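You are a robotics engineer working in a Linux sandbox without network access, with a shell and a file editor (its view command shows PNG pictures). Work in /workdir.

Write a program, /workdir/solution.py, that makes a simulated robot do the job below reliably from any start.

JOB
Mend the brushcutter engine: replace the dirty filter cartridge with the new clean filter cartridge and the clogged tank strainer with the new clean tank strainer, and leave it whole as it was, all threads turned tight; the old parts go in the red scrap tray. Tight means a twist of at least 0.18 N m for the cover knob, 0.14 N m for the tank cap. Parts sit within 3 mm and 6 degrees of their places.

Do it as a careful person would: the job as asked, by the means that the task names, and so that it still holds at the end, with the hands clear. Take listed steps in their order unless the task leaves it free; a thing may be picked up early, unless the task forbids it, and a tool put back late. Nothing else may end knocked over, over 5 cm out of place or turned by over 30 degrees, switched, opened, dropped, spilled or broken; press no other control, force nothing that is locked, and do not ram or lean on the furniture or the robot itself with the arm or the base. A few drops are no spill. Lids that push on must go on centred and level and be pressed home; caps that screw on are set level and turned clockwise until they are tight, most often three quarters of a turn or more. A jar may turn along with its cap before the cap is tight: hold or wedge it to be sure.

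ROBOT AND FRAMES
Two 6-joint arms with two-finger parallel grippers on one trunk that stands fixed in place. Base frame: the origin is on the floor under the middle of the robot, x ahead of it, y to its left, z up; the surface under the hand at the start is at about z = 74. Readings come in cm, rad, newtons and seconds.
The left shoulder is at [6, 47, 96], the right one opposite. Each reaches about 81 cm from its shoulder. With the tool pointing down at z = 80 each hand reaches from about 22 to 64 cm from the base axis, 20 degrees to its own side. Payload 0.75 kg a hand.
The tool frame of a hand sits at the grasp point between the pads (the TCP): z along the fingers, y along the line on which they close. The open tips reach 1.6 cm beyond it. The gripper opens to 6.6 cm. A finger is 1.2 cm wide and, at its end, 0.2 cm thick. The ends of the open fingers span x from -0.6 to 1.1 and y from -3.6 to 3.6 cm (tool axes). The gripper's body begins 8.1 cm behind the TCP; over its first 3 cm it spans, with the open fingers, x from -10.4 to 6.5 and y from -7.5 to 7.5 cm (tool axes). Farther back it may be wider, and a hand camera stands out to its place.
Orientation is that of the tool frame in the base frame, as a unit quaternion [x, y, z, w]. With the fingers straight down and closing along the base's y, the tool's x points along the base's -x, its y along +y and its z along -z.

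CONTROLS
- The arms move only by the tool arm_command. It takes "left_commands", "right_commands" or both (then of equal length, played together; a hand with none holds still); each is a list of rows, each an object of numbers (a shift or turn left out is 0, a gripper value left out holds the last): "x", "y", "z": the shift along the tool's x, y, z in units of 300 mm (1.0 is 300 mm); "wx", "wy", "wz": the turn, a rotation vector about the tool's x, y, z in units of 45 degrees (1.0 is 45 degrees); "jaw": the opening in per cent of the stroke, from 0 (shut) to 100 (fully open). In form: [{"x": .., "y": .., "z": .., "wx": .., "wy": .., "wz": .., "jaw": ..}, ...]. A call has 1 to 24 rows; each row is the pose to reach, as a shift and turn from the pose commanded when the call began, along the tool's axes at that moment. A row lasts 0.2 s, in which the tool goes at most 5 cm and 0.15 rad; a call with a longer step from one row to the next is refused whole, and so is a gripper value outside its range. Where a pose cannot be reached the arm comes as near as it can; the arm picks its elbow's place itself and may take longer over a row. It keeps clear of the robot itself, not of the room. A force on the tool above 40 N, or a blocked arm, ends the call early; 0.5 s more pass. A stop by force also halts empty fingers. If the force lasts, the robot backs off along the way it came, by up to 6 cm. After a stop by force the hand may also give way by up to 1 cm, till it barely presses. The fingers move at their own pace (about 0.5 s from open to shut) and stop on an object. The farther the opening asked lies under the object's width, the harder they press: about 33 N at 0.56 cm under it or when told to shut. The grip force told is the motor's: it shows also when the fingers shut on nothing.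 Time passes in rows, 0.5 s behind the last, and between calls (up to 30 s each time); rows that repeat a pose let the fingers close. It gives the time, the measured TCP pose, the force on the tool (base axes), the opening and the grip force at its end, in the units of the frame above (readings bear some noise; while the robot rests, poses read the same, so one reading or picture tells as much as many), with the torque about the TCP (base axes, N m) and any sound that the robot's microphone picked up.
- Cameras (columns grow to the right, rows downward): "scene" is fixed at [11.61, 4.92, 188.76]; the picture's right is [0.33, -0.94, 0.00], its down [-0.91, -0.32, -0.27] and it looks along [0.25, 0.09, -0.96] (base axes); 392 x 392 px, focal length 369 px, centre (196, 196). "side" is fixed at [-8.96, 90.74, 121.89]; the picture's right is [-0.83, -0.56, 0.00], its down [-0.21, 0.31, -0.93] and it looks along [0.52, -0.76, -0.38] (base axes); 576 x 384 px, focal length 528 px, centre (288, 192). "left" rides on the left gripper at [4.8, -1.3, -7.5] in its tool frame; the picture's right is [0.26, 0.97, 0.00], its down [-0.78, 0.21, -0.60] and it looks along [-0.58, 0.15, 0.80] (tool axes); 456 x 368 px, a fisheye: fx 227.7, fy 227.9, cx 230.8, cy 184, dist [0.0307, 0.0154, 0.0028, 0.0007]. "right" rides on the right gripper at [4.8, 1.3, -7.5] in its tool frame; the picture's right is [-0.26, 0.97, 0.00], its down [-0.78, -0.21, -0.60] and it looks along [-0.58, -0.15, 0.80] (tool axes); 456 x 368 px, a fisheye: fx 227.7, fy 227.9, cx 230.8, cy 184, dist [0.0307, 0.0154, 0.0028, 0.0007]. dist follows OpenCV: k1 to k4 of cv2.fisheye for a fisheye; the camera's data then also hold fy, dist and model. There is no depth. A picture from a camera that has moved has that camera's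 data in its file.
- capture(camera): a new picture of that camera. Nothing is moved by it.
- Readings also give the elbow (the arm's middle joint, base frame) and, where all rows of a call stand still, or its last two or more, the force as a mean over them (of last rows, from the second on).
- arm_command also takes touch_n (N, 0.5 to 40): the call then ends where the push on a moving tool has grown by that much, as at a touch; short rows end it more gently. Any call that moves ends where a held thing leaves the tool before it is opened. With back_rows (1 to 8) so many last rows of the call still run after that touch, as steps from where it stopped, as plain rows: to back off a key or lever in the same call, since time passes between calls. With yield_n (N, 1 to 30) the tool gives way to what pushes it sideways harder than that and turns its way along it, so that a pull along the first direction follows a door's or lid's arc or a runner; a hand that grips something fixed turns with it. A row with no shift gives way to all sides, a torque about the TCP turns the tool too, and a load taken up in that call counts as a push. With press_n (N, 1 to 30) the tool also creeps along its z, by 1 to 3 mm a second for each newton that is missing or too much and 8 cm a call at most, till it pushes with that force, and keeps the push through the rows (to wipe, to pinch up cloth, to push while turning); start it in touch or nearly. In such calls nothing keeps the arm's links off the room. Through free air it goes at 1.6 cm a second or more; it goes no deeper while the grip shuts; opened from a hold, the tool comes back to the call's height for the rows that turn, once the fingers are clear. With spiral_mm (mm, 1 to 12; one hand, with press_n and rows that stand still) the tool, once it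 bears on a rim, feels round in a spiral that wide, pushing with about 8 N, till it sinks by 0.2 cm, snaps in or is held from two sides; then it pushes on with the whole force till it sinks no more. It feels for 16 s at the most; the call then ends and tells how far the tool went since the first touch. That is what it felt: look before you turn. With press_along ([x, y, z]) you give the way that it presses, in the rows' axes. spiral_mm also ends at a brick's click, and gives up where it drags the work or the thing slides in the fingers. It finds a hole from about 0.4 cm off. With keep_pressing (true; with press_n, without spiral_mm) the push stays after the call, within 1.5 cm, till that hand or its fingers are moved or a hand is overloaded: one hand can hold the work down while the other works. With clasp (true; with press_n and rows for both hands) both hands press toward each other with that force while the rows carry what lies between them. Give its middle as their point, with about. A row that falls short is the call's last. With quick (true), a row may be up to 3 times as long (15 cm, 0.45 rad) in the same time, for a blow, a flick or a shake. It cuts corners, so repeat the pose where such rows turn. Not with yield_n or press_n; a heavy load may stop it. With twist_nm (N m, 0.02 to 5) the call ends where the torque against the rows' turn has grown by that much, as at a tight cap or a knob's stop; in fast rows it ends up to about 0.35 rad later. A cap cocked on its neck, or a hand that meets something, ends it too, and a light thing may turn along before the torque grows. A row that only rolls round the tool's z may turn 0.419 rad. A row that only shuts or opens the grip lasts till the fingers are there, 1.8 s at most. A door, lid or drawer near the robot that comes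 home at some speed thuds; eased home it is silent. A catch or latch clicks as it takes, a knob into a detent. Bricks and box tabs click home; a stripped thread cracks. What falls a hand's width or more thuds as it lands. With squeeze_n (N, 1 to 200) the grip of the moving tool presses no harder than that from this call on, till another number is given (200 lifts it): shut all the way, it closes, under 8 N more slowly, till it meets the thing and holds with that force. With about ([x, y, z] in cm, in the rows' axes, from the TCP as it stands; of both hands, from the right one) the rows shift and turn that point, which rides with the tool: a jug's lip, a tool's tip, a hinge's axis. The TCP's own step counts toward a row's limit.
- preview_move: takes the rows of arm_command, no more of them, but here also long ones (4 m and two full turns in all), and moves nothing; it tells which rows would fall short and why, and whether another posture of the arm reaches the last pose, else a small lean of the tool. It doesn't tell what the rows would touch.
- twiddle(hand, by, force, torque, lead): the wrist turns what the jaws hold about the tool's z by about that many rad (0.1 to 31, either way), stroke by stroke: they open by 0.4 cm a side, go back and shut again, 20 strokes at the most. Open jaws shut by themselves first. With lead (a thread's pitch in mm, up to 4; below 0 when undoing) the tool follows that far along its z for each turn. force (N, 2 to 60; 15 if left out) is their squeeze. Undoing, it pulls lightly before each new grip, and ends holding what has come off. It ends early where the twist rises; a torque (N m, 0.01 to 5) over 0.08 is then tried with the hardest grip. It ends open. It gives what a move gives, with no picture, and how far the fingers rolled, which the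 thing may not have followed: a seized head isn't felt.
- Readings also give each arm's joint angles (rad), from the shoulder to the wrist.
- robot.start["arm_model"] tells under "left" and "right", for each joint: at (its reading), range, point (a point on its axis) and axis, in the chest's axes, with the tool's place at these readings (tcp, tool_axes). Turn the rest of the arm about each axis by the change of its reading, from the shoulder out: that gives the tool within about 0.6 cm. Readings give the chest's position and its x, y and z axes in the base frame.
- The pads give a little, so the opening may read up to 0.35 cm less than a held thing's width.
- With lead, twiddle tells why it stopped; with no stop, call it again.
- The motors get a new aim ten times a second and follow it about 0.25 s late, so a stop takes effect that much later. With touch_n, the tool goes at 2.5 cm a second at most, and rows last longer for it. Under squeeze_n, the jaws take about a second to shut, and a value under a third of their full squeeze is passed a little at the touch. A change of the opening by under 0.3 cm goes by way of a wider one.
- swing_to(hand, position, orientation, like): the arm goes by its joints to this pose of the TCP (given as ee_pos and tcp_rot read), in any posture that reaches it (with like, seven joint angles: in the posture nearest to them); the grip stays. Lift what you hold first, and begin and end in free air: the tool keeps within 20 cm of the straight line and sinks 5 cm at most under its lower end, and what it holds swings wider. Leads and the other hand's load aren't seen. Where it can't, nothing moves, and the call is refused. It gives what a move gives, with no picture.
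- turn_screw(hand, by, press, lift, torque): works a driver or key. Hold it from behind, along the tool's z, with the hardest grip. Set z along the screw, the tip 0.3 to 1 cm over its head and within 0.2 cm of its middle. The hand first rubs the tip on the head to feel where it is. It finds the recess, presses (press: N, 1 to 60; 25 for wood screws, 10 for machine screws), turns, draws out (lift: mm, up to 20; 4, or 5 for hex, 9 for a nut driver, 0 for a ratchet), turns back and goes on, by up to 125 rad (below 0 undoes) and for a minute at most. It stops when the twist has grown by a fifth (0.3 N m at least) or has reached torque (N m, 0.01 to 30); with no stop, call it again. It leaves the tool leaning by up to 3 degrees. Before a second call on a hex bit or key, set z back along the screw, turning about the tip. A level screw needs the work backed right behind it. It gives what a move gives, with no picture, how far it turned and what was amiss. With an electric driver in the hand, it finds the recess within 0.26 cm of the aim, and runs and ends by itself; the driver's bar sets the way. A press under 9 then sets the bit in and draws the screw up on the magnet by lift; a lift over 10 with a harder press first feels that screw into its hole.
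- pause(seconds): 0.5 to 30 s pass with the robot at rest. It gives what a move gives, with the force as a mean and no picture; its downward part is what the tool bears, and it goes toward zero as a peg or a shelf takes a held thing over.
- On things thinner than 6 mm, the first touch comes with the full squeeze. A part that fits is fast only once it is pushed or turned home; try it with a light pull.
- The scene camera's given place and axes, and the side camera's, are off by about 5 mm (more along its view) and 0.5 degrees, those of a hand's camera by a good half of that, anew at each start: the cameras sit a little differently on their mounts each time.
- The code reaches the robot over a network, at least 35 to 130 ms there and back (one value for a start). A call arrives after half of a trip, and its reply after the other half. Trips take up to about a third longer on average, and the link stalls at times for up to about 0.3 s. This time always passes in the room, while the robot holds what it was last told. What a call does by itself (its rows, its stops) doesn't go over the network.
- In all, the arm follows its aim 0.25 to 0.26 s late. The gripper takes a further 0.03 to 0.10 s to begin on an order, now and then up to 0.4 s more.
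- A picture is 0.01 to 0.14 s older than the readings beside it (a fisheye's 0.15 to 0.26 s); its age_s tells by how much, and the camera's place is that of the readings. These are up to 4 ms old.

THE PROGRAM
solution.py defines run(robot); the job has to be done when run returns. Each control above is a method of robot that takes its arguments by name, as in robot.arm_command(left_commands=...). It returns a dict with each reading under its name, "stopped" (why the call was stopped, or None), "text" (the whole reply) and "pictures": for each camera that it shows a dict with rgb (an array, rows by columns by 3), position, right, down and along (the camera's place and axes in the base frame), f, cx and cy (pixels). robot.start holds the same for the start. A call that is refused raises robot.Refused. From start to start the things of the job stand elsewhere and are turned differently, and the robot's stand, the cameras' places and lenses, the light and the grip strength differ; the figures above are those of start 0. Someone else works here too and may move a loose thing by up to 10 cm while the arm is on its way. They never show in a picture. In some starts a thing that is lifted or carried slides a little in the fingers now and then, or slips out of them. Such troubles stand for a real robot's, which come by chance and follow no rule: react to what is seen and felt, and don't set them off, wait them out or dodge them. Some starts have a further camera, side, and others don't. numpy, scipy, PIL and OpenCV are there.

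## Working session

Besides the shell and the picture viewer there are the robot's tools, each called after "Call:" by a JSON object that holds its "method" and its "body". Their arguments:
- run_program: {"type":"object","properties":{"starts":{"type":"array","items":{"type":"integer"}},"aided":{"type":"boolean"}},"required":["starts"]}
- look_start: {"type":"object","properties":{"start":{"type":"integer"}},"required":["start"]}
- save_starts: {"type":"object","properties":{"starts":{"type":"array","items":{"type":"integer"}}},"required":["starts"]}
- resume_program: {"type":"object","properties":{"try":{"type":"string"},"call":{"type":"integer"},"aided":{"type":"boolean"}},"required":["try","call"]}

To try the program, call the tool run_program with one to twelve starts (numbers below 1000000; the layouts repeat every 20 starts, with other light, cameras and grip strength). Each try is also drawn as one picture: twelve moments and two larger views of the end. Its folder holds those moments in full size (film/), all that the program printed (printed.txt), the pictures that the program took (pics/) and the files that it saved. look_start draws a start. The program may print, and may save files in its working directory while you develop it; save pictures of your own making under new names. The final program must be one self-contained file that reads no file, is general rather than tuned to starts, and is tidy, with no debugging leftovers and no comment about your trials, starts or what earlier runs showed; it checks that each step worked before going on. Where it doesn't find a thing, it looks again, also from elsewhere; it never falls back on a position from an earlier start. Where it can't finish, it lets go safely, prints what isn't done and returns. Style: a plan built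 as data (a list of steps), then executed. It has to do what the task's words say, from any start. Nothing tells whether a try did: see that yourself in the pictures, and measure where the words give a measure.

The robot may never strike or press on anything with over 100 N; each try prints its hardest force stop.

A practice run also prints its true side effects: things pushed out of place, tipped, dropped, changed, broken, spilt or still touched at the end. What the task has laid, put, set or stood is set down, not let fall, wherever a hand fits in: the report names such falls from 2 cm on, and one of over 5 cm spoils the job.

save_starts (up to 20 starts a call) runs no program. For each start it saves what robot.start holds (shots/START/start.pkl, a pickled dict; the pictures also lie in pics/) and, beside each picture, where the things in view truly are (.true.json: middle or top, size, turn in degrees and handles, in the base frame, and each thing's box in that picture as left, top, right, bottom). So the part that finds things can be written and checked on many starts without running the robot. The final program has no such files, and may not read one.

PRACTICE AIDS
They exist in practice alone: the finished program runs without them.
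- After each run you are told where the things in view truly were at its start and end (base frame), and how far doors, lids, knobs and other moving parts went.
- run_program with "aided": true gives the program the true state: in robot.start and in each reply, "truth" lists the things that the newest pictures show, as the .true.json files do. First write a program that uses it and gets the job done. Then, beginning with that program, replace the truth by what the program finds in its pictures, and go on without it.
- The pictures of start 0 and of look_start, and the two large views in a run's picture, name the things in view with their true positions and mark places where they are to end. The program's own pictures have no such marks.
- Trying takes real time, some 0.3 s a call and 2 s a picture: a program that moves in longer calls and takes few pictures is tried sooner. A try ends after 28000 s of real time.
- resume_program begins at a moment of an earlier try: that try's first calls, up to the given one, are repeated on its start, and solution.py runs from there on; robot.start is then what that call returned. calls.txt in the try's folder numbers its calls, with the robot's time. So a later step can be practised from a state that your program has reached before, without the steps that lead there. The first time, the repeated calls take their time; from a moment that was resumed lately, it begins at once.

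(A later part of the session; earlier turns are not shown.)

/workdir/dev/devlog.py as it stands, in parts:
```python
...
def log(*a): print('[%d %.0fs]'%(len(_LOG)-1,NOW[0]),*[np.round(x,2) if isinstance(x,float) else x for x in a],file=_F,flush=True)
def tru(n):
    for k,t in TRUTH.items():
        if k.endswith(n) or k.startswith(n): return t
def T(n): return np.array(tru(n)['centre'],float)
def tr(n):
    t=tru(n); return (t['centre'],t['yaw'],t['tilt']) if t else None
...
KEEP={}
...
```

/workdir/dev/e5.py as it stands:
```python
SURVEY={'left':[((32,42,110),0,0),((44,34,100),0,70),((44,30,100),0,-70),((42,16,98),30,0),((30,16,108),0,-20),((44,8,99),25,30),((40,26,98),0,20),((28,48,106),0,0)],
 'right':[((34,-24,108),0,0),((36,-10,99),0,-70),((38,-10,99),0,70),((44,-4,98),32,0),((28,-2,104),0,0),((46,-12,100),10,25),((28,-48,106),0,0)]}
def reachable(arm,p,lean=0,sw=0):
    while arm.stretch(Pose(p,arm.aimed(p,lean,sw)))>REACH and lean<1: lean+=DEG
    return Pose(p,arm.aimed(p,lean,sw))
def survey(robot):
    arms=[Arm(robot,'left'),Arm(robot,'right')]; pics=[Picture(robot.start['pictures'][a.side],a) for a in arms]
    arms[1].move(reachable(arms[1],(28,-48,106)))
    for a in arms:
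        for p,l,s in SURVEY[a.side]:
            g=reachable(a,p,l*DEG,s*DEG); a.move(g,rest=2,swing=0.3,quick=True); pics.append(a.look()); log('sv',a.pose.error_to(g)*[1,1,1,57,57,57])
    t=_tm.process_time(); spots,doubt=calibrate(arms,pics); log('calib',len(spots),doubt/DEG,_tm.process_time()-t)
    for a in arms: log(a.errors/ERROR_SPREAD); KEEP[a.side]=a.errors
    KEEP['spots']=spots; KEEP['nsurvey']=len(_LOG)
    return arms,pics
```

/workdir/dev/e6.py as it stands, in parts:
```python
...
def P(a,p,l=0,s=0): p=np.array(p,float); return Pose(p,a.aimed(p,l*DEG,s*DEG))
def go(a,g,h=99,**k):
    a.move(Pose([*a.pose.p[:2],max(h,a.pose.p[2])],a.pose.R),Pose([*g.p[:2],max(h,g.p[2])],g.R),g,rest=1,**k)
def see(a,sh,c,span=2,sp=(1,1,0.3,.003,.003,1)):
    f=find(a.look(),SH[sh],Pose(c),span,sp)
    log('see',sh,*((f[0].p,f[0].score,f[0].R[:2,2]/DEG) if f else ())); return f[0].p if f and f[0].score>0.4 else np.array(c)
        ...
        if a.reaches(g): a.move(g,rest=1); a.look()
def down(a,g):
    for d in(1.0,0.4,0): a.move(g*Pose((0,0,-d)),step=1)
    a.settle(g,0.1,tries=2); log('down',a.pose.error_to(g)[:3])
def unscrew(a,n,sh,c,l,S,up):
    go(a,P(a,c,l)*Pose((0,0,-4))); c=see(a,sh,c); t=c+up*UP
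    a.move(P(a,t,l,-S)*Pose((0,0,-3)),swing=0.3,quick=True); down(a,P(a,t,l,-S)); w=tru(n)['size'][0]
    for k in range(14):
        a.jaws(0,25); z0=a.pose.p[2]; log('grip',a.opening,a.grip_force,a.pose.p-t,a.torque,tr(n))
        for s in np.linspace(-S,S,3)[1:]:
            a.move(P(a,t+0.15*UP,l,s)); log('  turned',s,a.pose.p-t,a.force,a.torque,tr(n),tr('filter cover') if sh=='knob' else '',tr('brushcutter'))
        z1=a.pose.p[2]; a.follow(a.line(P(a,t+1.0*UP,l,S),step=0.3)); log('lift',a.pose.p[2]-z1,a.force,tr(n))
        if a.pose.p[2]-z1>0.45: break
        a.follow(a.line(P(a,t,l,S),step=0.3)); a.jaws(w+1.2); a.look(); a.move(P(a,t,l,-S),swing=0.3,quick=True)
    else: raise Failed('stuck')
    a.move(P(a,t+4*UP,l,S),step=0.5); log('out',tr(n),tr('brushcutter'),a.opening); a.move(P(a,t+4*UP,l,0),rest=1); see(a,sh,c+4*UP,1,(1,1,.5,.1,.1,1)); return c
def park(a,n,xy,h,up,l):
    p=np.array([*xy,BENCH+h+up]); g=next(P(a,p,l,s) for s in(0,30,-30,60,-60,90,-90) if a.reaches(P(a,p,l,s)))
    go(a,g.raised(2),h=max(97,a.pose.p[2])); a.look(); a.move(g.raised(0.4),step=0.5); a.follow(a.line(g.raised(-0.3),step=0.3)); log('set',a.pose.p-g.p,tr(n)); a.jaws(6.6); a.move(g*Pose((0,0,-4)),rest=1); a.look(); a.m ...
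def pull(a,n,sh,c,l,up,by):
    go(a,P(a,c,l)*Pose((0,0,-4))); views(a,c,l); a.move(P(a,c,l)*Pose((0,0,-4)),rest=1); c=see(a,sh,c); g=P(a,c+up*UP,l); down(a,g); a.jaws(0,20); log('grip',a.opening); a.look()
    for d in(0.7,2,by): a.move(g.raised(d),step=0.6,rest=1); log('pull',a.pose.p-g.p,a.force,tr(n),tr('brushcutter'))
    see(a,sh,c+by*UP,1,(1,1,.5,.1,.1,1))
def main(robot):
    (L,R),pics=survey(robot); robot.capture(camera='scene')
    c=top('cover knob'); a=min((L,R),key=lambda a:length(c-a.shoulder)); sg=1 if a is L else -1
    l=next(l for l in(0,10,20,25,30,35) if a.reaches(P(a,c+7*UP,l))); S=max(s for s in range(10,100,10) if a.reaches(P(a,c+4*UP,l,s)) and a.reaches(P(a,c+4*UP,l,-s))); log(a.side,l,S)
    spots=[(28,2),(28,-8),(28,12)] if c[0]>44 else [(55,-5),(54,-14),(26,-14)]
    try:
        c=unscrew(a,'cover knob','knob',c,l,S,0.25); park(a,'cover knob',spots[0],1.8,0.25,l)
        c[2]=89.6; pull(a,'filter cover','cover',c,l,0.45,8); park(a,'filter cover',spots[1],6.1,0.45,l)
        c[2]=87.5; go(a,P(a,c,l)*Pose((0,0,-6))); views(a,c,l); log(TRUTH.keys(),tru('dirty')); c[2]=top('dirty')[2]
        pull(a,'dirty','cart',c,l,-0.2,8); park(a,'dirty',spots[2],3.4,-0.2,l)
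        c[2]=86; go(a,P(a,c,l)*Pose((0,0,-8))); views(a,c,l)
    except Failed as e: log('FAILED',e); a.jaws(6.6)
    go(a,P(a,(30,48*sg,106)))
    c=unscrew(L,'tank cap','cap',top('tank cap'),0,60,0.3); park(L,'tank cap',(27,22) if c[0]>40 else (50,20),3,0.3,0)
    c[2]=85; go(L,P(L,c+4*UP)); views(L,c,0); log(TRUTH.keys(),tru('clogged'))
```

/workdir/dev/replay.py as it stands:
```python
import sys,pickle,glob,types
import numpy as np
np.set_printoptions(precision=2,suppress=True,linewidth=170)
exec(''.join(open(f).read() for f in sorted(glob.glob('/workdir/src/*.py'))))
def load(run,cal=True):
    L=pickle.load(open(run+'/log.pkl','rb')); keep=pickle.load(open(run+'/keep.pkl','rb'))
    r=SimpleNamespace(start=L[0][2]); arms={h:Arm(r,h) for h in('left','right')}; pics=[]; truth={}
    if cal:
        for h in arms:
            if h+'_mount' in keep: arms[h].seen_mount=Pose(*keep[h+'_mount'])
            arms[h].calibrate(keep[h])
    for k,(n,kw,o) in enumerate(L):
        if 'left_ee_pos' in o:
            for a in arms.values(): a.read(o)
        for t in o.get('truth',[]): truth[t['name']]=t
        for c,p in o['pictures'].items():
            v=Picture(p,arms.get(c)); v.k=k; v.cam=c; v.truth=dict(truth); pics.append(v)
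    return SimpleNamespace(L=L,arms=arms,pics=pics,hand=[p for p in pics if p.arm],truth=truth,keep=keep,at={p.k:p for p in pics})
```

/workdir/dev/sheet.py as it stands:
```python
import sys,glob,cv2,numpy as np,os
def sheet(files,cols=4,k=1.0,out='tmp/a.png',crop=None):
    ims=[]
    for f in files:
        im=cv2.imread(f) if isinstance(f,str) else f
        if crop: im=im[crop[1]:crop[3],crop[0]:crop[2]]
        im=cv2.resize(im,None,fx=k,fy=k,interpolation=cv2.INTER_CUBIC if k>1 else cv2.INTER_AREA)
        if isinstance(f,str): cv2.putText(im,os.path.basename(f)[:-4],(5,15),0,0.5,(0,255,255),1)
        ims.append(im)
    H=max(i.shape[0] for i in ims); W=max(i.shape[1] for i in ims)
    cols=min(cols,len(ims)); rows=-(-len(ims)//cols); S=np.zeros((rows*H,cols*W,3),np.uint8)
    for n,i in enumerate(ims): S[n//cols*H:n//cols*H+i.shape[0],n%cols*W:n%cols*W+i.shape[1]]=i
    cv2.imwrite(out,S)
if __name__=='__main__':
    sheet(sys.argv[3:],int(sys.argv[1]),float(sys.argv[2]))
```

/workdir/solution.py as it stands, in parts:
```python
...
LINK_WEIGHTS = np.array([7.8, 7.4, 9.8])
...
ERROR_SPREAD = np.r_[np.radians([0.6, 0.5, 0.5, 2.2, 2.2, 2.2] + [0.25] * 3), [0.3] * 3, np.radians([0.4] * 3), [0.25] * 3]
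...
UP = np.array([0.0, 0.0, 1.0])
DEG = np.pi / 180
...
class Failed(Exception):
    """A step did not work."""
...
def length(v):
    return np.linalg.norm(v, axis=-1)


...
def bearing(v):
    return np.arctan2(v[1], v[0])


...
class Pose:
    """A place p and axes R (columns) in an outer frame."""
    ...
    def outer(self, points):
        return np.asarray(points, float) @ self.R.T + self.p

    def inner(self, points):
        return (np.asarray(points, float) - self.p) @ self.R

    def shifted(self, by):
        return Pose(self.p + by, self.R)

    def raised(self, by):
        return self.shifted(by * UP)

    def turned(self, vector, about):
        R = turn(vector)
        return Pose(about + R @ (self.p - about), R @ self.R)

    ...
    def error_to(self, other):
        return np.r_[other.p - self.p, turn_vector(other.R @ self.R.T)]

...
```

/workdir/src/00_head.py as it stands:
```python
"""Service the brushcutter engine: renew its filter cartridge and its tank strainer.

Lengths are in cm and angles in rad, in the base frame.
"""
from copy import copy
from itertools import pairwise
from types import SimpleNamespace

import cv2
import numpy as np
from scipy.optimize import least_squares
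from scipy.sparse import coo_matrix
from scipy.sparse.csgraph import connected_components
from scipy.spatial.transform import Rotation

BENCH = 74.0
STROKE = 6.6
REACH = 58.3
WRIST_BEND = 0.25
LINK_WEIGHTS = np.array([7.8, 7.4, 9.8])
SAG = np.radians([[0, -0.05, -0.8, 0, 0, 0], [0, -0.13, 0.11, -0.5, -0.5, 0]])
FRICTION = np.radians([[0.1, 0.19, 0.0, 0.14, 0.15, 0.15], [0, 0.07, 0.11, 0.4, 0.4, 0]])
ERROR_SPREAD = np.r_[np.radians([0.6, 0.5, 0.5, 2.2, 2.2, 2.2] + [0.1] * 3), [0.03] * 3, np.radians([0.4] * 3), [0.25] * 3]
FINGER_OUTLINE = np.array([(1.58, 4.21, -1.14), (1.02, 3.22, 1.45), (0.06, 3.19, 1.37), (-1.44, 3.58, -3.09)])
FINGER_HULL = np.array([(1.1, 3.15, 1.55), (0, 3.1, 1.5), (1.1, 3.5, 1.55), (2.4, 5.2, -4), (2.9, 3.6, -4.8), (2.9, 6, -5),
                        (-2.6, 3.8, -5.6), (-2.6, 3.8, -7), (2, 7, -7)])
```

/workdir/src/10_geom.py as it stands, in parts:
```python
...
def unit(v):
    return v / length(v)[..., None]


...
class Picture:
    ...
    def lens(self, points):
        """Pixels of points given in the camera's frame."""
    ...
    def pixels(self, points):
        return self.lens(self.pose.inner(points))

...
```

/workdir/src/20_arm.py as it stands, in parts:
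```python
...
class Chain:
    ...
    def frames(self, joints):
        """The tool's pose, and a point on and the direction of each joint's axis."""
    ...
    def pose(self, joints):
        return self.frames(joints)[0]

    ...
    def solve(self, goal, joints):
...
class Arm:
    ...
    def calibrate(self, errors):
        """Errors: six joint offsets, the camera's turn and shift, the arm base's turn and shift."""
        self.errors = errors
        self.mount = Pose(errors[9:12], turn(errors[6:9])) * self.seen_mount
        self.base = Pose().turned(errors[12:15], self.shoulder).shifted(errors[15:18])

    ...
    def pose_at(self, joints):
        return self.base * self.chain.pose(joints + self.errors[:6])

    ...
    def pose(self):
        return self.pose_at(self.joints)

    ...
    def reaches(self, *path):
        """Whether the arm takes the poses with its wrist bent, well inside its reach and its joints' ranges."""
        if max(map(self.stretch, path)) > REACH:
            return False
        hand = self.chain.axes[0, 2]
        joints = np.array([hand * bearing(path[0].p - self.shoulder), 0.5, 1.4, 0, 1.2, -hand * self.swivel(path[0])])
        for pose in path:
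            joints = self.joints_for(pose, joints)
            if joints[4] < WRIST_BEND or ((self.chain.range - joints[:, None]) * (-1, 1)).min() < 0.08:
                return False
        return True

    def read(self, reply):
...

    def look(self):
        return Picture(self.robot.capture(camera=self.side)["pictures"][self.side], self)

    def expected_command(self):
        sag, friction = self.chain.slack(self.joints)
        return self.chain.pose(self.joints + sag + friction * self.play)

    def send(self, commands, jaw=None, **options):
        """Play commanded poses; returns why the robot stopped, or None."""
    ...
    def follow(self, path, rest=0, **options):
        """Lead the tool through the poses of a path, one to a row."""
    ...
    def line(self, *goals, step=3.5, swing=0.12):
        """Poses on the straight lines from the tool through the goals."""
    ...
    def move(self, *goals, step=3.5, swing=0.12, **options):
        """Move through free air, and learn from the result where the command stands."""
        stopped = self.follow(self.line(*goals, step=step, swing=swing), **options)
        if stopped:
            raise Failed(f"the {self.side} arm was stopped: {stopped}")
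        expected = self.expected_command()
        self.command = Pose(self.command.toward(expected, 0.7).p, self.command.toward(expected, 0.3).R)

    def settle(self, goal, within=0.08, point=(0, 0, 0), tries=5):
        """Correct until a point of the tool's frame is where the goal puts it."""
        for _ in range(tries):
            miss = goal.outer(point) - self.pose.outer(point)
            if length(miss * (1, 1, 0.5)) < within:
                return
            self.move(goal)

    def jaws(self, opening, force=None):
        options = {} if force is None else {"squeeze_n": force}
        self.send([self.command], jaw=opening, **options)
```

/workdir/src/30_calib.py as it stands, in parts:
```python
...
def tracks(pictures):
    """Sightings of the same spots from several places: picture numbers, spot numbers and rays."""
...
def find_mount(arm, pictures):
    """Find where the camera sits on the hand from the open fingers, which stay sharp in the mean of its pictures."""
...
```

```bash
cd /workdir && python - <<'E'
s=open('src/20_arm.py').read()
s=s.replace('''    def look(self):
''','''    def steady(self):
        """Wait till the arm has stopped creeping."""
        for _ in range(4):
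            before = self.pose.p
            self.read(self.robot.pause(seconds=0.6))
            if length(self.pose.p - before) < 0.025:
                return

    def look(self):
        self.steady()
''')
s=s.replace('''    def settle(''','''    def guide(self, path, **options):
        """Follow a path that begins where the tool is, with the load that it bears now."""
        self.command = self.expected_command()
        return self.follow(path, **options)

    def ease(self, push=0.0):
        """Give way till the tool bears little more than a downward push."""
        for _ in range(4):
            load = self.force - push * UP
            if length(load) < 5:
                return
            self.send([self.command.shifted(load / STIFFNESS)])

    def settle(''')
open('src/20_arm.py','w').write(s)
h=open('src/00_head.py').read().replace('WRIST_BEND','STIFFNESS = 18.0\nWRIST_BEND'); open('src/00_head.py','w').write(h)
e=open('dev/e5.py').read()
e=e.replace("    t=_tm.process_time();","    for a in arms: find_mount(a,[p for p in pics if p.arm is a]); KEEP[a.side+'_mount']=(a.seen_mount.p,a.seen_mount.R)\n    t=_tm.process_time();").replace('rest=2','rest=4')
open('dev/e5.py','w').write(e)
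e=open('dev/e6.py').read()
a=e.index('def down('); b=e.index('def park(')
e=e[:a]+'''def down(a,g):
    for d in(1.0,0.4,0): a.move(g*Pose((0,0,-d)),step=1,rest=2)
    log('down',a.pose.error_to(g)[:3])
def stroke(a,c,ang,pitch,**k):
    s=a.pose; ax=s.outer(s.inner(c)*(1,0,1)); n=int(abs(ang)/0.13)+1
    return a.guide([s.turned(t*UP,ax).raised(pitch*t/2/np.pi) for t in np.linspace(0,ang,n+1)[1:]],**k)
def unscrew(a,n,sh,c,l,S,up,pitch):
    go(a,P(a,c,l)*Pose((0,0,-4))); c=see(a,sh,c); t=c+up*UP; c0=c.copy()
    a.move(P(a,t,l,-S)*Pose((0,0,-3)),swing=0.3,quick=True); see(a,sh,c); down(a,P(a,t,l,-S)); w=tru(n)['size'][0]
    for k in range(14):
        c=see(a,sh,c,1); a.jaws(0,30); log('grip',a.opening,a.grip_force,a.pose.p-c,a.force,a.torque,tr(n),'ang',bearing(a.pose.R[:,1])/DEG-tru(n)['yaw']); a.ease()
        for s in range(2):
            stroke(a,c,S*DEG,pitch); log('  turned',a.pose.p-c,a.force,a.torque,a.opening,tr(n),tr('filter cover')[1] if sh=='knob' else '',tr('brushcutter')); a.ease()
        p1=a.pose; free=True
        for d in(0.25,0.5,1):
            a.guide(a.line(a.pose.raised(d),step=0.3)); log('lift',a.pose.p[2]-p1.p[2],a.force,tr(n))
            if a.force[2]<-9: free=False; break
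        if free: break
        a.ease(); a.jaws(6.6); c=c+pitch*2*S/360*UP; a.move(P(a,c+up*UP,l,-S),swing=0.3,quick=True,rest=3); a.settle(P(a,c+up*UP,l,-S),0.12,tries=2)
    else: raise Failed('stuck')
    a.move(p1.raised(4),step=0.5); log('out',tr(n),tr('brushcutter'),a.opening); a.move(P(a,p1.p+4*UP,l,0),rest=1); see(a,sh,c+4*UP,1,(1,1,.5,.1,.1,1)); return c0
'''+e[b:]
e=e.replace("l,S,0.25)","l,S,0.1-1.6*(1-np.cos(l*DEG))+0.3*np.sin(l*DEG),0.15)").replace("0,60,0.3)","0,90,0.3,0.4)").replace("(27,22) if c[0]>40 else (50,20)","(56,18) if c[0]>40 else (50,20)")
open('dev/e6.py','w').write(e)
E
cat src/*.py dev/devlog.py dev/e5.py dev/e6.py > solution.py; python -c "import solution"; rm -f dev.txt; python dev/sheet.py 3 1.1 $(ls runs/007_start0/pics/*.png | tail -9)
```

```text
(no output)
```

Call:
{"method": "run_program", "body": {"starts": [0,4,9], "aided": true}}

```text
start 0: the program crashed; ended at 448 s after 383 calls; force stops 0; side effects: engine knob is still touched; picture: runs/008_start0/film.png
truly, at the start (base frame, cm): brushcutter engine middle [37.3, 7.6, 83.1], turned -86.0 degrees; clean filter cartridge middle [50.4, 30.7, 75.7], turned -38.0 degrees; clean tank strainer middle [25.0, 42.4, 76.1], turned 33.0 degrees; filter cover middle [38.1, -2.4, 86.5], turned -86.0 degrees; cover knob middle [38.1, -2.4, 90.5], turned -86.0 degrees; tank cap middle [35.0, 18.0, 84.1], turned -86.0 degrees; engine scrap top [44.4, -21.7, 74.4], turned -117.0 degrees; red scrap tray middle [44.4, -21.7, 75.5], turned -117.0 degrees; service parts tray middle [37.5, 34.0, 74.6], turned -90.0 degrees
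truly, at the end (base frame, cm): brushcutter engine middle [40.2, 5.6, 83.1], turned -75.0 degrees; clean filter cartridge middle [50.4, 30.7, 75.7], turned -38.0 degrees; clean tank strainer middle [25.0, 42.4, 76.1], turned 33.0 degrees; filter cover middle [42.8, -4.0, 86.5], turned -18.0 degrees; cover knob middle [43.8, -3.7, 95.6], turned -16.0 degrees; tank cap middle [36.2, 15.4, 84.1], turned -75.0 degrees; engine scrap top [44.4, -21.7, 74.4], turned -117.0 degrees; red scrap tray middle [44.4, -21.7, 75.5], turned -117.0 degrees; service parts tray middle [37.5, 34.0, 74.6], turned -90.0 degrees; fuel primer middle [63.5, -27.8, 75.5], turned -8.0 degrees
Traceback (most recent call last):
  File "solution.py", line 637, in run
    try: (globals().get('main') or _run)(Spy(robot))
         ~~~~~~~~~~~~~~~~~~~~~~~~~~~~~~~^^^^^^^^^^^^
  File "solution.py", line 702, in main
    c=unscrew(a,'cover knob','knob',c,l,S,0.1-1.6*(1-np.cos(l*DEG))+0.3*np.sin(l*DEG),0.15); park(a,'cover knob',spots[0],1.8,0.25,l)
                                                                                             ~~~~^^^^^^^^^^^^^^^^^^^^^^^^^^^^^^^^^^^^
  File "solution.py", line 690, in park
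    p=np.array([*xy,BENCH+h+up]); g=next(P(a,p,l,s) for s in(0,30,-30,60,-60,90,-90) if a.reaches(P(a,p,l,s)))
                                    ~~~~^^^^^^^^^^^^^^^^^^^^^^^^^^^^^^^^^^^^^^^^^^^^^^^^^^^^^^^^^^^^^^^^^^^^^^
StopIteration

start 4: the program ran to its end; ended at 626 s after 546 calls; force stops 0; side effects: none; picture: runs/008_start4/film.png
truly, at the start (base frame, cm): brushcutter engine middle [47.0, 11.0, 83.1], turned -101.0 degrees; clean filter cartridge middle [29.9, 33.3, 75.7], turned 11.0 degrees; clean tank strainer middle [30.9, 42.5, 76.1], turned -117.0 degrees; filter cover middle [45.1, 1.2, 86.5], turned -101.0 degrees; cover knob middle [45.1, 1.2, 90.5], turned -101.0 degrees; tank cap middle [47.5, 21.6, 84.1], turned -101.0 degrees; engine scrap top [47.6, -20.6, 74.4], turned -84.0 degrees
truly, at the end (base frame, cm): brushcutter engine middle [44.8, 9.1, 83.1], turned -98.0 degrees; clean filter cartridge middle [29.9, 33.3, 75.7], turned 11.0 degrees; clean tank strainer middle [30.9, 42.5, 76.1], turned -117.0 degrees; filter cover middle [43.3, -0.7, 86.5], turned -75.0 degrees; cover knob middle [43.3, -0.8, 90.8], turned -76.0 degrees; tank cap middle [59.1, 19.1, 76.6], turned -119.0 degrees; clogged tank strainer middle [44.8, 19.6, 82.9], turned -104.0 degrees; engine scrap top [47.6, -20.6, 74.4], turned -84.0 degrees; service parts tray middle [45.0, 40.6, 74.6], turned -83.0 degrees; engine service leaflet middle [74.6, 39.2, 87.3], turned -87.0 degrees; red scrap tray middle [47.6, -20.6, 75.5], turned -84.0 degrees

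start 9: the program ran to its end; ended at 617 s after 533 calls; force stops 0; side effects: none; picture: runs/008_start9/film.png
truly, at the start (base frame, cm): brushcutter engine middle [48.1, 6.3, 83.1], turned -82.0 degrees; clean filter cartridge middle [41.5, 42.5, 76.1], turned 87.0 degrees; clean tank strainer middle [32.0, 23.3, 76.1], turned -174.0 degrees; filter cover middle [49.6, -3.6, 86.5], turned -82.0 degrees; cover knob middle [49.6, -3.6, 90.5], turned -82.0 degrees; tank cap middle [45.1, 16.5, 84.1], turned -82.0 degrees; engine scrap top [39.3, -22.8, 74.4], turned -112.0 degrees; red scrap tray middle [39.3, -22.8, 75.5], turned -112.0 degrees; service parts tray middle [37.6, 38.0, 74.6], turned -77.0 degrees
truly, at the end (base frame, cm): brushcutter engine middle [46.9, 5.2, 83.1], turned -83.0 degrees; clean filter cartridge middle [41.5, 42.5, 76.1], turned 87.0 degrees; clean tank strainer middle [32.0, 23.3, 76.1], turned -174.0 degrees; filter cover middle [48.0, -4.7, 86.5], turned 60.0 degrees; cover knob middle [48.1, -4.7, 90.8], turned 14.0 degrees; tank cap middle [57.2, 19.0, 75.5], turned -164.0 degrees; clogged tank strainer middle [44.3, 15.4, 82.9], turned -83.0 degrees; engine scrap top [39.3, -22.8, 74.4], turned -112.0 degrees; service parts tray middle [37.6, 38.0, 74.6], turned -77.0 degrees; engine service leaflet middle [72.9, 32.3, 87.3], turned -98.0 degrees; red scrap tray middle [39.3, -22.8, 75.5], turned -112.0 degrees
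```

View /workdir/tmp/a.png

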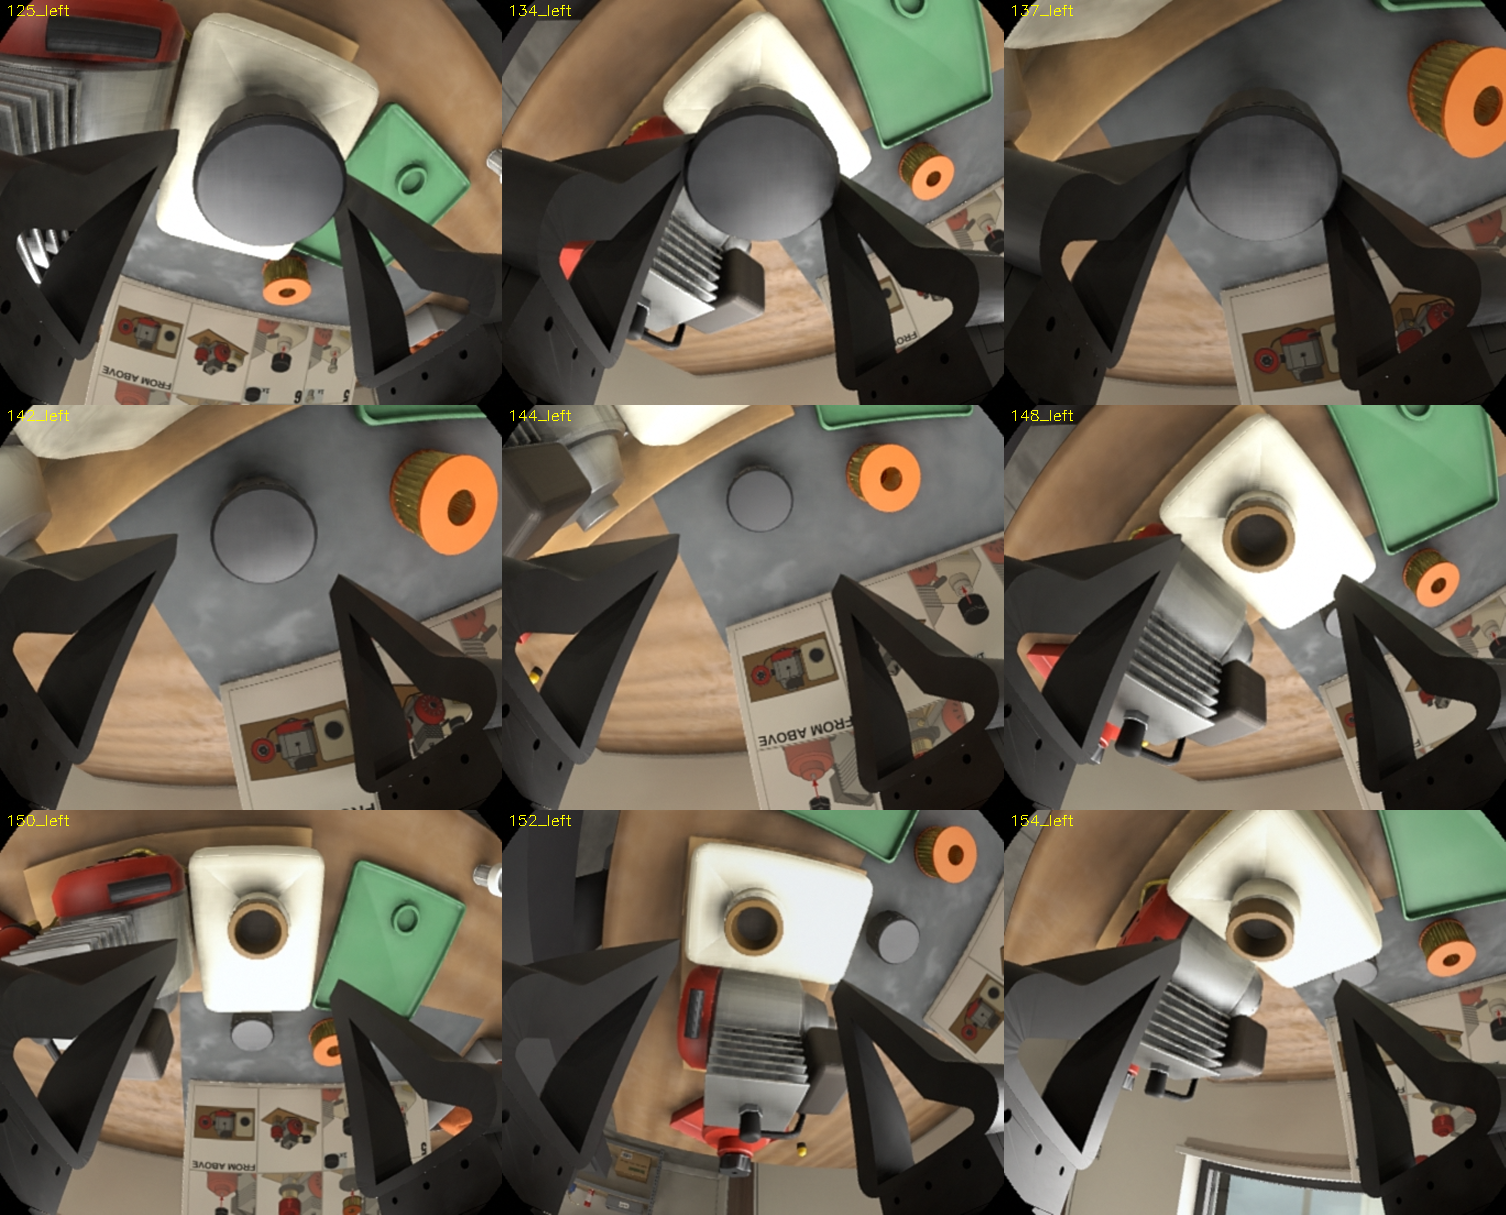

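```bash
cd /workdir && grep -v '] sv' runs/008_start0/dev.txt | cut -c1-200 | sed -n 1,42p; echo ...;  grep -v '] sv' runs/008_start0/dev.txt | cut -c1-200 | tail -18; for s in 4 9; do grep -A2 calib runs/008_start$s/dev.txt; done
```

```text
[54 71s] calib 322 0.19 5.71
[54 71s] [ 0.16 -0.32  0.1  -0.31  0.7  -0.06 -0.93  0.62  0.   -1.86  1.08  0.58  0.17 -0.31 -0.1  -0.26  0.46 -0.7 ]
[54 71s] [-0.86 -1.01 -1.29  1.17  0.97  0.02 -0.77  2.04  0.   -0.08  6.08  1.98  0.04  1.71 -0.57  0.26 -0.45  0.55]
[55 71s] right 10 90
[61 86s] see knob [37.69 -2.01 91.37] 0.68 [ 0.02 -0.  ]
[64 89s] see knob [37.58 -2.07 91.38] 0.68 [ 0.02 -0.01]
[67 93s] down [0.13 0.01 0.08]
[72 97s] see knob [37.58 -2.07 91.4 ] 0.72 [ 0.03 -0.01]
[73 99s] grip 3.49 32.9 [-0.04 -0.05 -0.18] [0.8 3.5 8.8] [-0.28  0.14  0.01] ([38.1, -2.4, 90.5], -86.0, 0) ang 141.09
[78 105s]   turned [-0.3  -0.62  0.08] [-2.4 -0.9  1.7] [-0.44 -0.06 -0.02] 3.06 ([38.1, -2.4, 90.5], -6.0, 0) -84.0 ([37.3, 7.6, 83.1], -86.0, 0)
[79 108s]   turned [ 0.64 -0.44  0.11] [-10.3 -12.8  -3.1] [0.09 0.02 0.05] 3.06 ([38.2, -2.4, 90.5], 83.0, 0) -83.0 ([37.4, 7.6, 83.1], -85.0, 0)
[84 112s] lift 0.03 [ -5.7  -7.7 -12.6] ([38.2, -2.4, 90.5], 82.0, 0)
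[95 124s] see knob [37.68 -2.06 91.47] 0.69 [ 0.02 -0.02]
[96 125s] grip 3.07 32.8 [-0.2   0.03  0.3 ] [4.2 7.1 0. ] [-0.17  0.14 -0.07] ([38.2, -2.4, 90.5], 80.0, 0) ang -25.21
[101 131s]   turned [ 0.05 -0.37  0.27] [ 1.7  1.8 -0.4] [-0.12 -0.26 -0.02] 3.08 ([38.3, -2.4, 90.6], 168.0, 0) -83.0 ([37.5, 7.6, 83.1], -85.0, 0)
[102 134s]   turned [ 0.43 -0.32  0.28] [-5.4 -8.  -0.1] [ 0.33 -0.3  -0.06] 3.08 ([38.3, -2.4, 90.6], -102.0, 0) -83.0 ([37.5, 7.6, 83.1], -85.0, 0)
[107 138s] lift 0.05 [ -8.6 -12.7  -3.8] ([38.5, -2.4, 90.6], -102.0, 0)
[108 139s] lift 0.12 [-6.  -6.7 -7.9] ([38.5, -2.3, 90.7], -102.0, 0)
[109 140s] lift 1.02 [ -5.7  -4.1 -16.2] ([37.9, -1.9, 91.6], -102.0, 2)
[121 153s] see knob [38.15 -2.43 91.48] 0.66 [ 0.01 -0.01]
[122 154s] grip 3.03 32.6 [-0.56  0.33  0.24] [1.1 3.4 8. ] [-0.39  0.23 -0.1 ] ([38.7, -2.7, 90.6], -106.0, 0) ang 160.76
[127 160s]   turned [-0.44 -0.75  0.26] [ 7.3  8.3 -5.9] [-0.22 -0.18 -0.03] 3.05 ([38.7, -2.7, 90.6], -16.0, 0) -82.0 ([37.7, 7.2, 83.1], -84.0, 0)
[130 165s]   turned [ 0.74 -0.59  0.25] [-10.  -14.2   4.2] [ 0.11 -0.22  0.03] 3.05 ([38.7, -2.7, 90.6], 74.0, 0) -82.0 ([37.7, 7.2, 83.1], -84.0, 0)
[135 169s] lift 0.05 [ -7.8  -8.9 -11.5] ([38.7, -2.7, 90.7], 75.0, 0)
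[146 181s] see knob [38.37 -2.46 91.54] 0.66 [ 0.   -0.02]
[147 182s] grip 3.05 32.3 [-0.28  0.08 -0.07] [1.5 4.  9.6] [-0.47  0.29 -0.1 ] ([38.9, -2.8, 90.6], 76.0, 0) ang -21.97
[152 188s]   turned [-0.27 -0.46 -0.  ] [ 7.4  9.8 -3. ] [-0.2  -0.05 -0.05] 3.01 ([38.8, -2.8, 90.7], 165.0, 0) -43.0 ([37.8, 7.2, 83.1], -84.0, 0)
[157 194s]   turned [ 0.3  -0.4   0.02] [-8.3 -9.1  2.9] [-0.11 -0.2  -0.06] 3.01 ([38.8, -2.8, 90.7], -105.0, 0) -27.0 ([37.8, 7.1, 83.1], -84.0, 0)
[162 198s] lift 0.02 [-6.4 -6.7 -7.7] ([38.9, -2.8, 90.7], -104.0, 0)
[163 199s] lift 0.33 [ -2.   -0.8 -12.9] ([38.6, -2.7, 91.0], -104.0, 1)
[175 212s] see knob [38.5  -2.63 91.61] 0.67 [ 0.02 -0.03]
[176 213s] grip 3.05 33.6 [-0.17  0.04 -0.04] [-1.6 -1.   5.3] [ 0.12  0.04 -0.01] ([39.0, -2.9, 90.7], -104.0, 0) ang 157.54
[178 217s]   turned [-0.14 -0.33 -0.03] [ 4.   4.9 -1.3] [-0.3  -0.01 -0.05] 3.05 ([39.0, -2.9, 90.7], -15.0, 0) -27.0 ([37.9, 7.0, 83.1], -84.0, 0)
[181 222s]   turned [ 0.28 -0.29 -0.01] [ -9.4 -12.    2.3] [-0.06 -0.22 -0.02] 3.05 ([39.0, -2.9, 90.7], 75.0, 0) -27.0 ([37.9, 7.0, 83.1], -84.0, 0)
[186 225s] lift 0.11 [-6.9 -8.4 -9.3] ([39.0, -2.9, 90.8], 76.0, 0)
[196 236s] see knob [38.96 -2.7  91.67] 0.71 [ 0.01 -0.02]
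[197 237s] grip 3.04 33.0 [-0.52  0.22  0.17] [-1.  -1.9 -2.8] [ 0.   -0.2   0.05] ([39.5, -3.0, 90.7], 76.0, 0) ang -22.03
[198 240s]   turned [-0.37 -0.64  0.19] [ 5.2  8.2 -0.7] [-0.25  0.12 -0.03] 3.04 ([39.5, -3.0, 90.8], 166.0, 0) -26.0 ([38.2, 6.9, 83.1], -83.0, 0)
[201 245s]   turned [ 0.55 -0.49  0.2 ] [-10.8 -12.2   0.8] [ 0.2  -0.32  0.01] 3.04 ([39.5, -3.0, 90.8], -104.0, 0) -26.0 ([38.2, 6.9, 83.1], -83.0, 0)
[206 249s] lift 0.01 [-8.6 -9.3 -3.4] ([39.5, -3.0, 90.8], -104.0, 0)
[207 250s] lift 0.33 [ -6.5  -5.6 -16. ] ([39.4, -2.8, 91.1], -104.0, 1)
[218 261s] see knob [39.18 -2.81 91.72] 0.67 [ 0.01 -0.01]
...
[329 384s] lift 0.0 [ -8.6 -10.   -2.5] ([41.8, -3.9, 91.0], 74.0, 0)
[330 385s] lift 0.05 [-3.2 -3.7 -5.1] ([41.8, -3.8, 91.1], 74.0, 0)
[331 386s] lift 0.71 [ -8.2  -7.3 -16.2] ([41.4, -3.5, 91.7], 74.0, 2)
[341 396s] see knob [41.66 -3.7  91.98] 0.73 [ 0.02 -0.01]
[342 397s] grip 3.05 33.1 [-0.8   0.41  0.32] [-2.  -2.1 -0.2] [ 0.06 -0.01  0.04] ([42.1, -4.0, 91.0], 75.0, 0) ang -23.5
[343 400s]   turned [-0.62 -0.93  0.36] [ 3.   3.8 -2.7] [-0.14 -0.19 -0.03] 3.05 ([42.1, -4.0, 91.1], 164.0, 0) -19.0 ([39.9, 5.7, 83.1], -77.0, 0)
[347 406s]   turned [ 0.76 -0.78  0.34] [ -8.6 -10.8   0.6] [ 0.34 -0.15 -0.01] 3.04 ([42.1, -4.0, 91.1], -106.0, 0) -19.0 ([39.9, 5.7, 83.1], -77.0, 0)
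[352 410s] lift 0.0 [ -9.3 -10.7  -8.4] ([42.4, -4.1, 91.1], -105.0, 0)
[353 410s] lift -0.0 [-7.7 -7.5 -9.9] ([42.4, -4.1, 91.1], -105.0, 0)
[366 424s] see knob [42.29 -3.73 92.02] 0.65 [ 0.01 -0.01]
[367 426s] grip 3.06 32.6 [-0.58  0.18  0.97] [ 2.3  3.4 -0.4] [-0.07 -0.03  0.02] ([42.7, -4.1, 91.1], -106.0, 0) ang 156.17
[368 429s]   turned [-0.43 -0.67  0.95] [2.5 2.  0. ] [ 0.02 -0.09  0.01] 3.06 ([42.7, -4.1, 91.1], -16.0, 0) -18.0 ([40.2, 5.6, 83.1], -75.0, 0)
[369 432s]   turned [ 0.56 -0.55  0.94] [-7.5 -9.2  1.6] [ 0.06  0.   -0.01] 3.06 ([42.8, -4.1, 91.1], 74.0, 1) -18.0 ([40.2, 5.6, 83.1], -75.0, 0)
[374 436s] lift 0.01 [-9.1 -9.6 -3.1] ([42.8, -4.1, 91.6], 75.0, 1)
[375 437s] lift 0.73 [-5.7 -6.2 -1.6] ([43.0, -3.9, 92.3], 74.0, 0)
[376 438s] lift 1.75 [-5.5 -6.2 -1.5] ([43.0, -3.9, 93.3], 75.0, 0)
[377 440s] out ([42.3, -4.6, 95.3], 75.0, 1) ([40.2, 5.6, 83.1], -75.0, 0) 3.06
[383 448s] see knob [42.55 -2.93 95.93] 0.18 [-0.79 -0.57]
[54 73s] calib 327 0.14 5.68
[54 73s] [ 0.38 -0.32 -0.47 -0.68  0.17  0.06  0.65  0.59 -0.    0.02  0.84  0.02  0.01  0.6  -0.25 -0.22  0.22 -0.13]
[54 73s] [-0.51  0.42  0.54  0.89 -0.54 -2.5   0.01  1.   -0.11  2.45  1.56  1.55  0.56 -0.8  -0.34  0.22 -0.21  0.82]
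[54 75s] calib 176 0.22 4.76
[54 75s] [ 1.74 -0.02  0.1  -1.28 -0.95 -0.52  1.28 -0.55  0.02  0.56 -0.44  0.17  0.14 -0.4  -1.16 -0.46 -0.09 -0.4 ]
[54 75s] [-0.07  0.53  0.36 -0.47  0.51 -0.55  1.13 -0.61 -0.03 -1.79 -1.11  0.62 -0.43 -0.94 -0.05  0.46  0.11  0.9 ]
```

```bash
cd /workdir && cat > tmp/u.py <<'E'
import sys,time; sys.path.insert(0,'dev')
from replay import *
from sheet import sheet
r=load(sys.argv[1]); ps=[p for p in r.hand if p.k<r.keep['nsurvey']]
view,spot,rays=tracks(ps); eyes=np.array([p.pose.p for p in ps])[view]; seen=np.einsum('nij,nj->ni',np.array([p.pose.R for p in ps])[view],rays)
M=np.eye(3)-seen[:,:,None]*seen[:,None]; A=np.zeros((spot.max()+1,3,3)); b=np.zeros((spot.max()+1,3)); np.add.at(A,spot,M); np.add.at(b,spot,np.einsum('nij,nj->ni',M,eyes)); X=np.linalg.solve(A,b[...,None])[...,0]
ims=[]
for i,p in enumerate(ps):
    m=view==i; u=p.lens(rays[m]); e=p.pixels(X[spot[m]])-u if m.any() else np.zeros((1,2)); print(i,p.cam,m.sum(),np.median(e,0),round(np.median(length(e)),2))
    if p.cam=='right':
        im=p.rgb[...,::-1].copy()
        for a,d in zip(u,e): cv2.circle(im,tuple(a.astype(int).tolist()),2,(0,255,0),-1); cv2.line(im,tuple(a.astype(int).tolist()),tuple((a+15*d).astype(int).tolist()),(255,0,0))
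        ims.append(im)
sheet(ims,4,0.85)
E
python tmp/u.py runs/008_start0
```

```text
0 right 239 [0.01 0.02] 0.18
1 left 157 [ 0.01 -0.03] 0.19
2 left 142 [ 0.   -0.01] 0.17
3 left 77 [-0.15 -0.01] 0.42
4 left 66 [-0.16 -0.03] 0.32
5 left 157 [0.01 0.02] 0.17
6 left 162 [-0.01  0.01] 0.18
7 left 193 [0.   0.03] 0.17
8 left 136 [ 0.01 -0.02] 0.18
9 left 83 [0.   0.05] 0.19
10 right 207 [ 0.02 -0.01] 0.15
11 right 140 [-0.04 -0.09] 0.25
12 right 173 [-0.01 -0.05] 0.21
13 right 270 [0.   0.02] 0.18
14 right 192 [-0.01  0.  ] 0.19
15 right 181 [-0.01 -0.02] 0.17
16 right 70 [0.   0.04] 0.13
```

View /workdir/tmp/a.png

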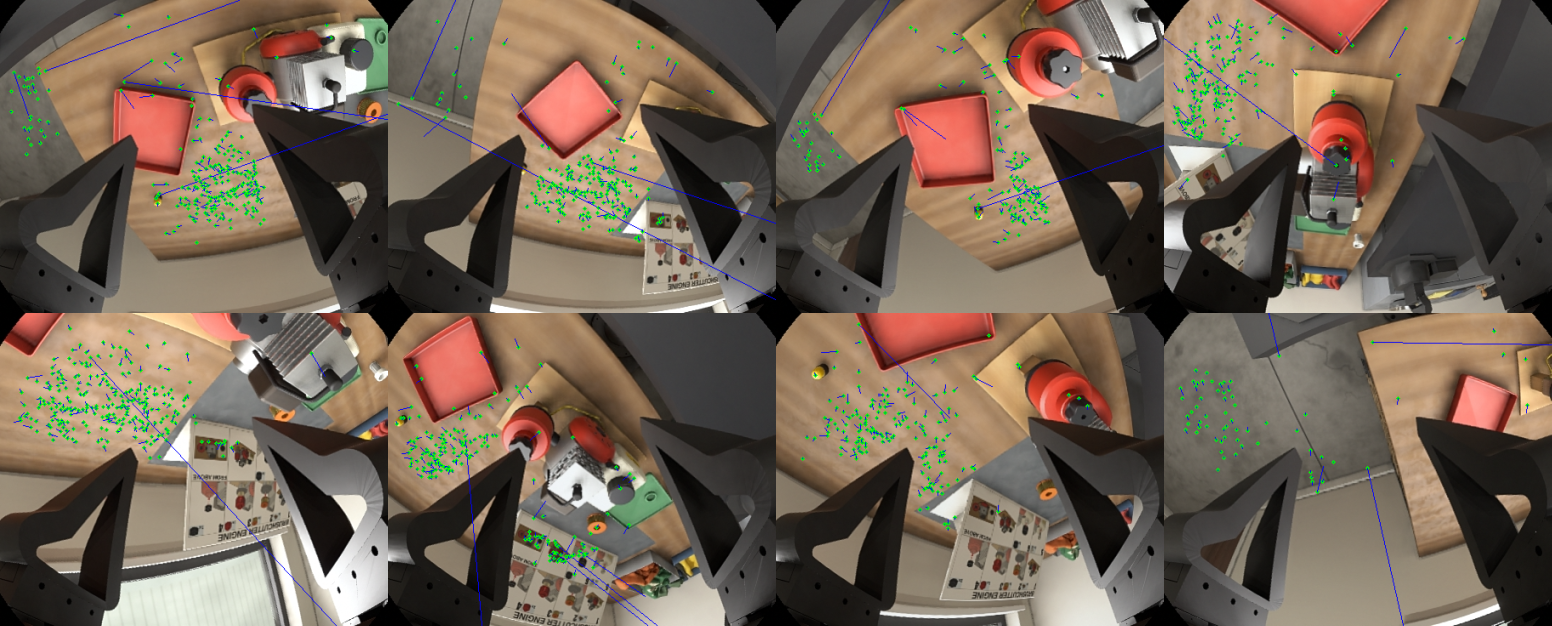

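```bash
cd /workdir && cat > tmp/u.py <<'E'
import sys,time; sys.path.insert(0,'dev')
from replay import *
from multiprocessing import Pool
cv2.setNumThreads(1)
def job(run):
    r=load(run); ps=[p for p in r.hand if p.k<r.keep['nsurvey']]; A=list(r.arms.values())
    view,spot,rays=tracks(ps); px=ps[0].lens(rays); n=spot.max()+1; out=[run]
    for p in ps:
        ch=p.arm.chain; pose,points,axes=ch.frames(p.joints); cen=np.array([points[1:3].mean(0),(points[2]+points[4])/2,points[4]+9*pose.R[:,2]]); mo=np.cross(cen[None]-points[:,None],-np.outer(LINK_WEIGHTS,UP)/100)
        p.load=np.array([mo[j,f:].sum(0)@axes[j] for j,f in enumerate((0,0,1,2,2,2))])
    th=np.arccos(rays[:,2]); dirn=rays[:,:2]/np.sin(th)[:,None]; isr=np.array([p.cam=='right' for p in ps])[view].astype(int)
    N=18+6+3+18+6
    def res(x,full=False):
        X=x.reshape(2,N); poses=[]
        for a,e in zip(A,X):
            a.calibrate(e[:18]); 
            if not hasattr(a,'p0'): a.p0=a.chain.points.copy()
            a.chain.points=a.p0+e[27:45].reshape(6,3)
        for p in ps: e=X[A.index(p.arm)]; poses.append(p.arm.pose_at(p.joints*(1+e[45:51])+e[18:24]*p.load)*p.arm.mount)
        le=X[isr,24:27]; m=dirn*th[:,None]*(1+le[:,:1])+le[:,1:]; t=length(m); rr=np.c_[m/t[:,None]*np.sin(t)[:,None],np.cos(t)]
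        eyes=np.array([q.p for q in poses])[view]; seen=np.einsum('nij,nj->ni',np.array([q.R for q in poses])[view],rr)
        M=np.eye(3)-seen[:,:,None]*seen[:,None]; Aa=np.zeros((n,3,3)); b=np.zeros((n,3)); np.add.at(Aa,spot,M); np.add.at(b,spot,np.einsum('nij,nj->ni',M,eyes)); S=np.linalg.solve(Aa,b[...,None])[...,0]
        e=(unit(S[spot]-eyes)-seen)*228
        if full: return e,S,np.sqrt(np.linalg.inv(Aa)[:,2,2])*35*0.2/228
        return np.r_[e[ok].ravel()/0.2,((S[:,2]-74)/np.hypot(sz,0.05))[onb]]
    x0=np.concatenate([np.r_[a.errors,np.zeros(N-18)] for a in A]); e,S,sz=res(x0,True); bad=np.zeros(n); np.maximum.at(bad,spot,length(e)); ok=bad[spot]<1; onb=(bad<1)&(abs(S[:,2]-74)<0.25)&(sz<0.2)
    r0=res(x0); J=np.array([(res(x0+d)-r0)/1e-5 for d in np.eye(2*N)*1e-5]).T
    for name,sh,fl,le,li,ge in(('free',0.3,0,0,0,0),('fixed',0.003,0,0,0,0),('flex',0.003,1,0,0,0),('lens',0.003,0,1,0,0),('links',0.003,0,0,1,0),('gear',0.003,0,0,0,1),('all',0.003,1,1,1,1)):
        sg=np.r_[ERROR_SPREAD,fl*np.radians([.1,.1,.2,1,1,.1]),le*np.array([0.01,.01,.01]),[li*0.15]*18,[ge*0.005]*6]+1e-9; sg[9:12]=sh; sg=np.tile(sg,2)
        x=x0-np.linalg.solve(J.T@J+np.diag(sg**-2.),J.T@r0+x0/sg**2); X=x.reshape(2,N)
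        out.append('\n %6s %.0f +%.0f %s'%(name,((r0+J@(x-x0))**2).sum(),((x/sg)**2).sum(),{'flex':X[:,19:23]/DEG,'lens':X[:,24:27]*228,'free':X[:,9:12],'gear':X[:,45:51]*100}.get(name,np.zeros(0)).ravel()))
    return ' '.join(out)
for o in Pool(2).imap(job,sys.argv[1:]): print(o)
E
OMP_NUM_THREADS=1 python tmp/u.py runs/008_start* runs/006_start{7,3,17}
```

```text
runs/008_start0 
   free 4609 +20 [-0.08  0.02  0.    0.01  0.24  0.1 ] 
  fixed 5533 +178 [] 
   flex 5264 +140 [-0.01 -0.15  0.    0.1   0.03  0.26 -0.08 -0.52] 
   lens 4744 +54 [-0.37 -0.23  0.3  -0.1   2.84 -0.57] 
  links 4427 +42 [] 
   gear 5117 +86 [ 0.04 -0.07 -0.11  0.29  0.01  0.06 -0.41 -0.4  -0.48 -0.38  0.07 -0.17] 
    all 4238 +57 []
runs/008_start4 
   free 3734 +16 [0.   0.01 0.01 0.15 0.03 0.15] 
  fixed 3960 +39 [] 
   flex 3803 +30 [ 0.    0.09 -0.13 -0.1   0.03  0.07 -0.53 -0.14] 
   lens 3744 +21 [-0.13  0.14 -0.22 -0.06  0.09 -1.57] 
  links 3592 +31 [] 
   gear 3724 +21 [-0.04 -0.09 -0.14  0.05 -0.06  0.04 -0.17  0.25  0.01  0.49  0.01 -0.12] 
    all 3414 +43 []
runs/008_start9 
   free 2660 +15 [ 0.   -0.04  0.01 -0.07 -0.04  0.06] 
  fixed 2777 +33 [] 
   flex 2639 +31 [-0.01  0.18 -0.31 -0.14 -0.03  0.07  0.11 -0.24] 
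   lens 2670 +23 [-0.05 -0.3  -0.16 -0.63 -0.27 -0.56] 
  links 2557 +36 [] 
   gear 2648 +30 [ 0.07 -0.02  0.08  0.15 -0.   -0.02 -0.   -0.35  0.01 -0.1   0.26 -0.01] 
    all 2393 +53 []
runs/006_start7 
   free 6139 +95 [-0.01  0.04  0.    0.29  0.16  0.56] 
  fixed 8790 +268 [] 
   flex 6334 +154 [ 0.01  0.28 -0.18 -0.33  0.1   0.77 -0.06 -1.44] 
   lens 7237 +120 [-0.09  0.13  0.02 -0.49  1.61 -3.16] 
  links 5432 +128 [] 
   gear 6434 +92 [ 0.04 -0.02 -0.42 -0.19 -0.13  0.07 -0.56  1.65  1.   -0.7   0.7  -0.19] 
    all 5152 +87 []
runs/006_start3 
   free 2886 +25 [0.01 0.05 0.06 0.09 0.2  0.04] 
  fixed 3329 +94 [] 
   flex 3194 +83 [ 0.01 -0.01 -0.23 -0.08  0.04 -0.03  0.67 -0.02] 
   lens 2957 +50 [-0.37  0.78 -0.59  0.38  2.25 -0.34] 
  links 2825 +37 [] 
   gear 3123 +81 [ 0.    0.16 -0.06  0.34  0.04 -0.   -0.39 -0.13 -0.22 -1.   -0.05 -0.16] 
    all 2761 +40 []
runs/006_start17 
   free 3400 +9 [-0.06  0.06 -0.06  0.11  0.19  0.02] 
  fixed 3994 +112 [] 
   flex 3879 +83 [ 0.    0.06 -0.05 -0.08  0.02  0.36 -0.11 -0.39] 
   lens 3416 +15 [-0.05  0.54  0.55  0.31  2.12 -0.95] 
  links 3323 +18 [] 
   gear 3514 +40 [-0.22 -0.25 -0.28  0.16 -0.05  0.17 -0.21 -0.24 -0.45 -0.42 -0.2  -0.29] 
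    all 3173 +28 []
```

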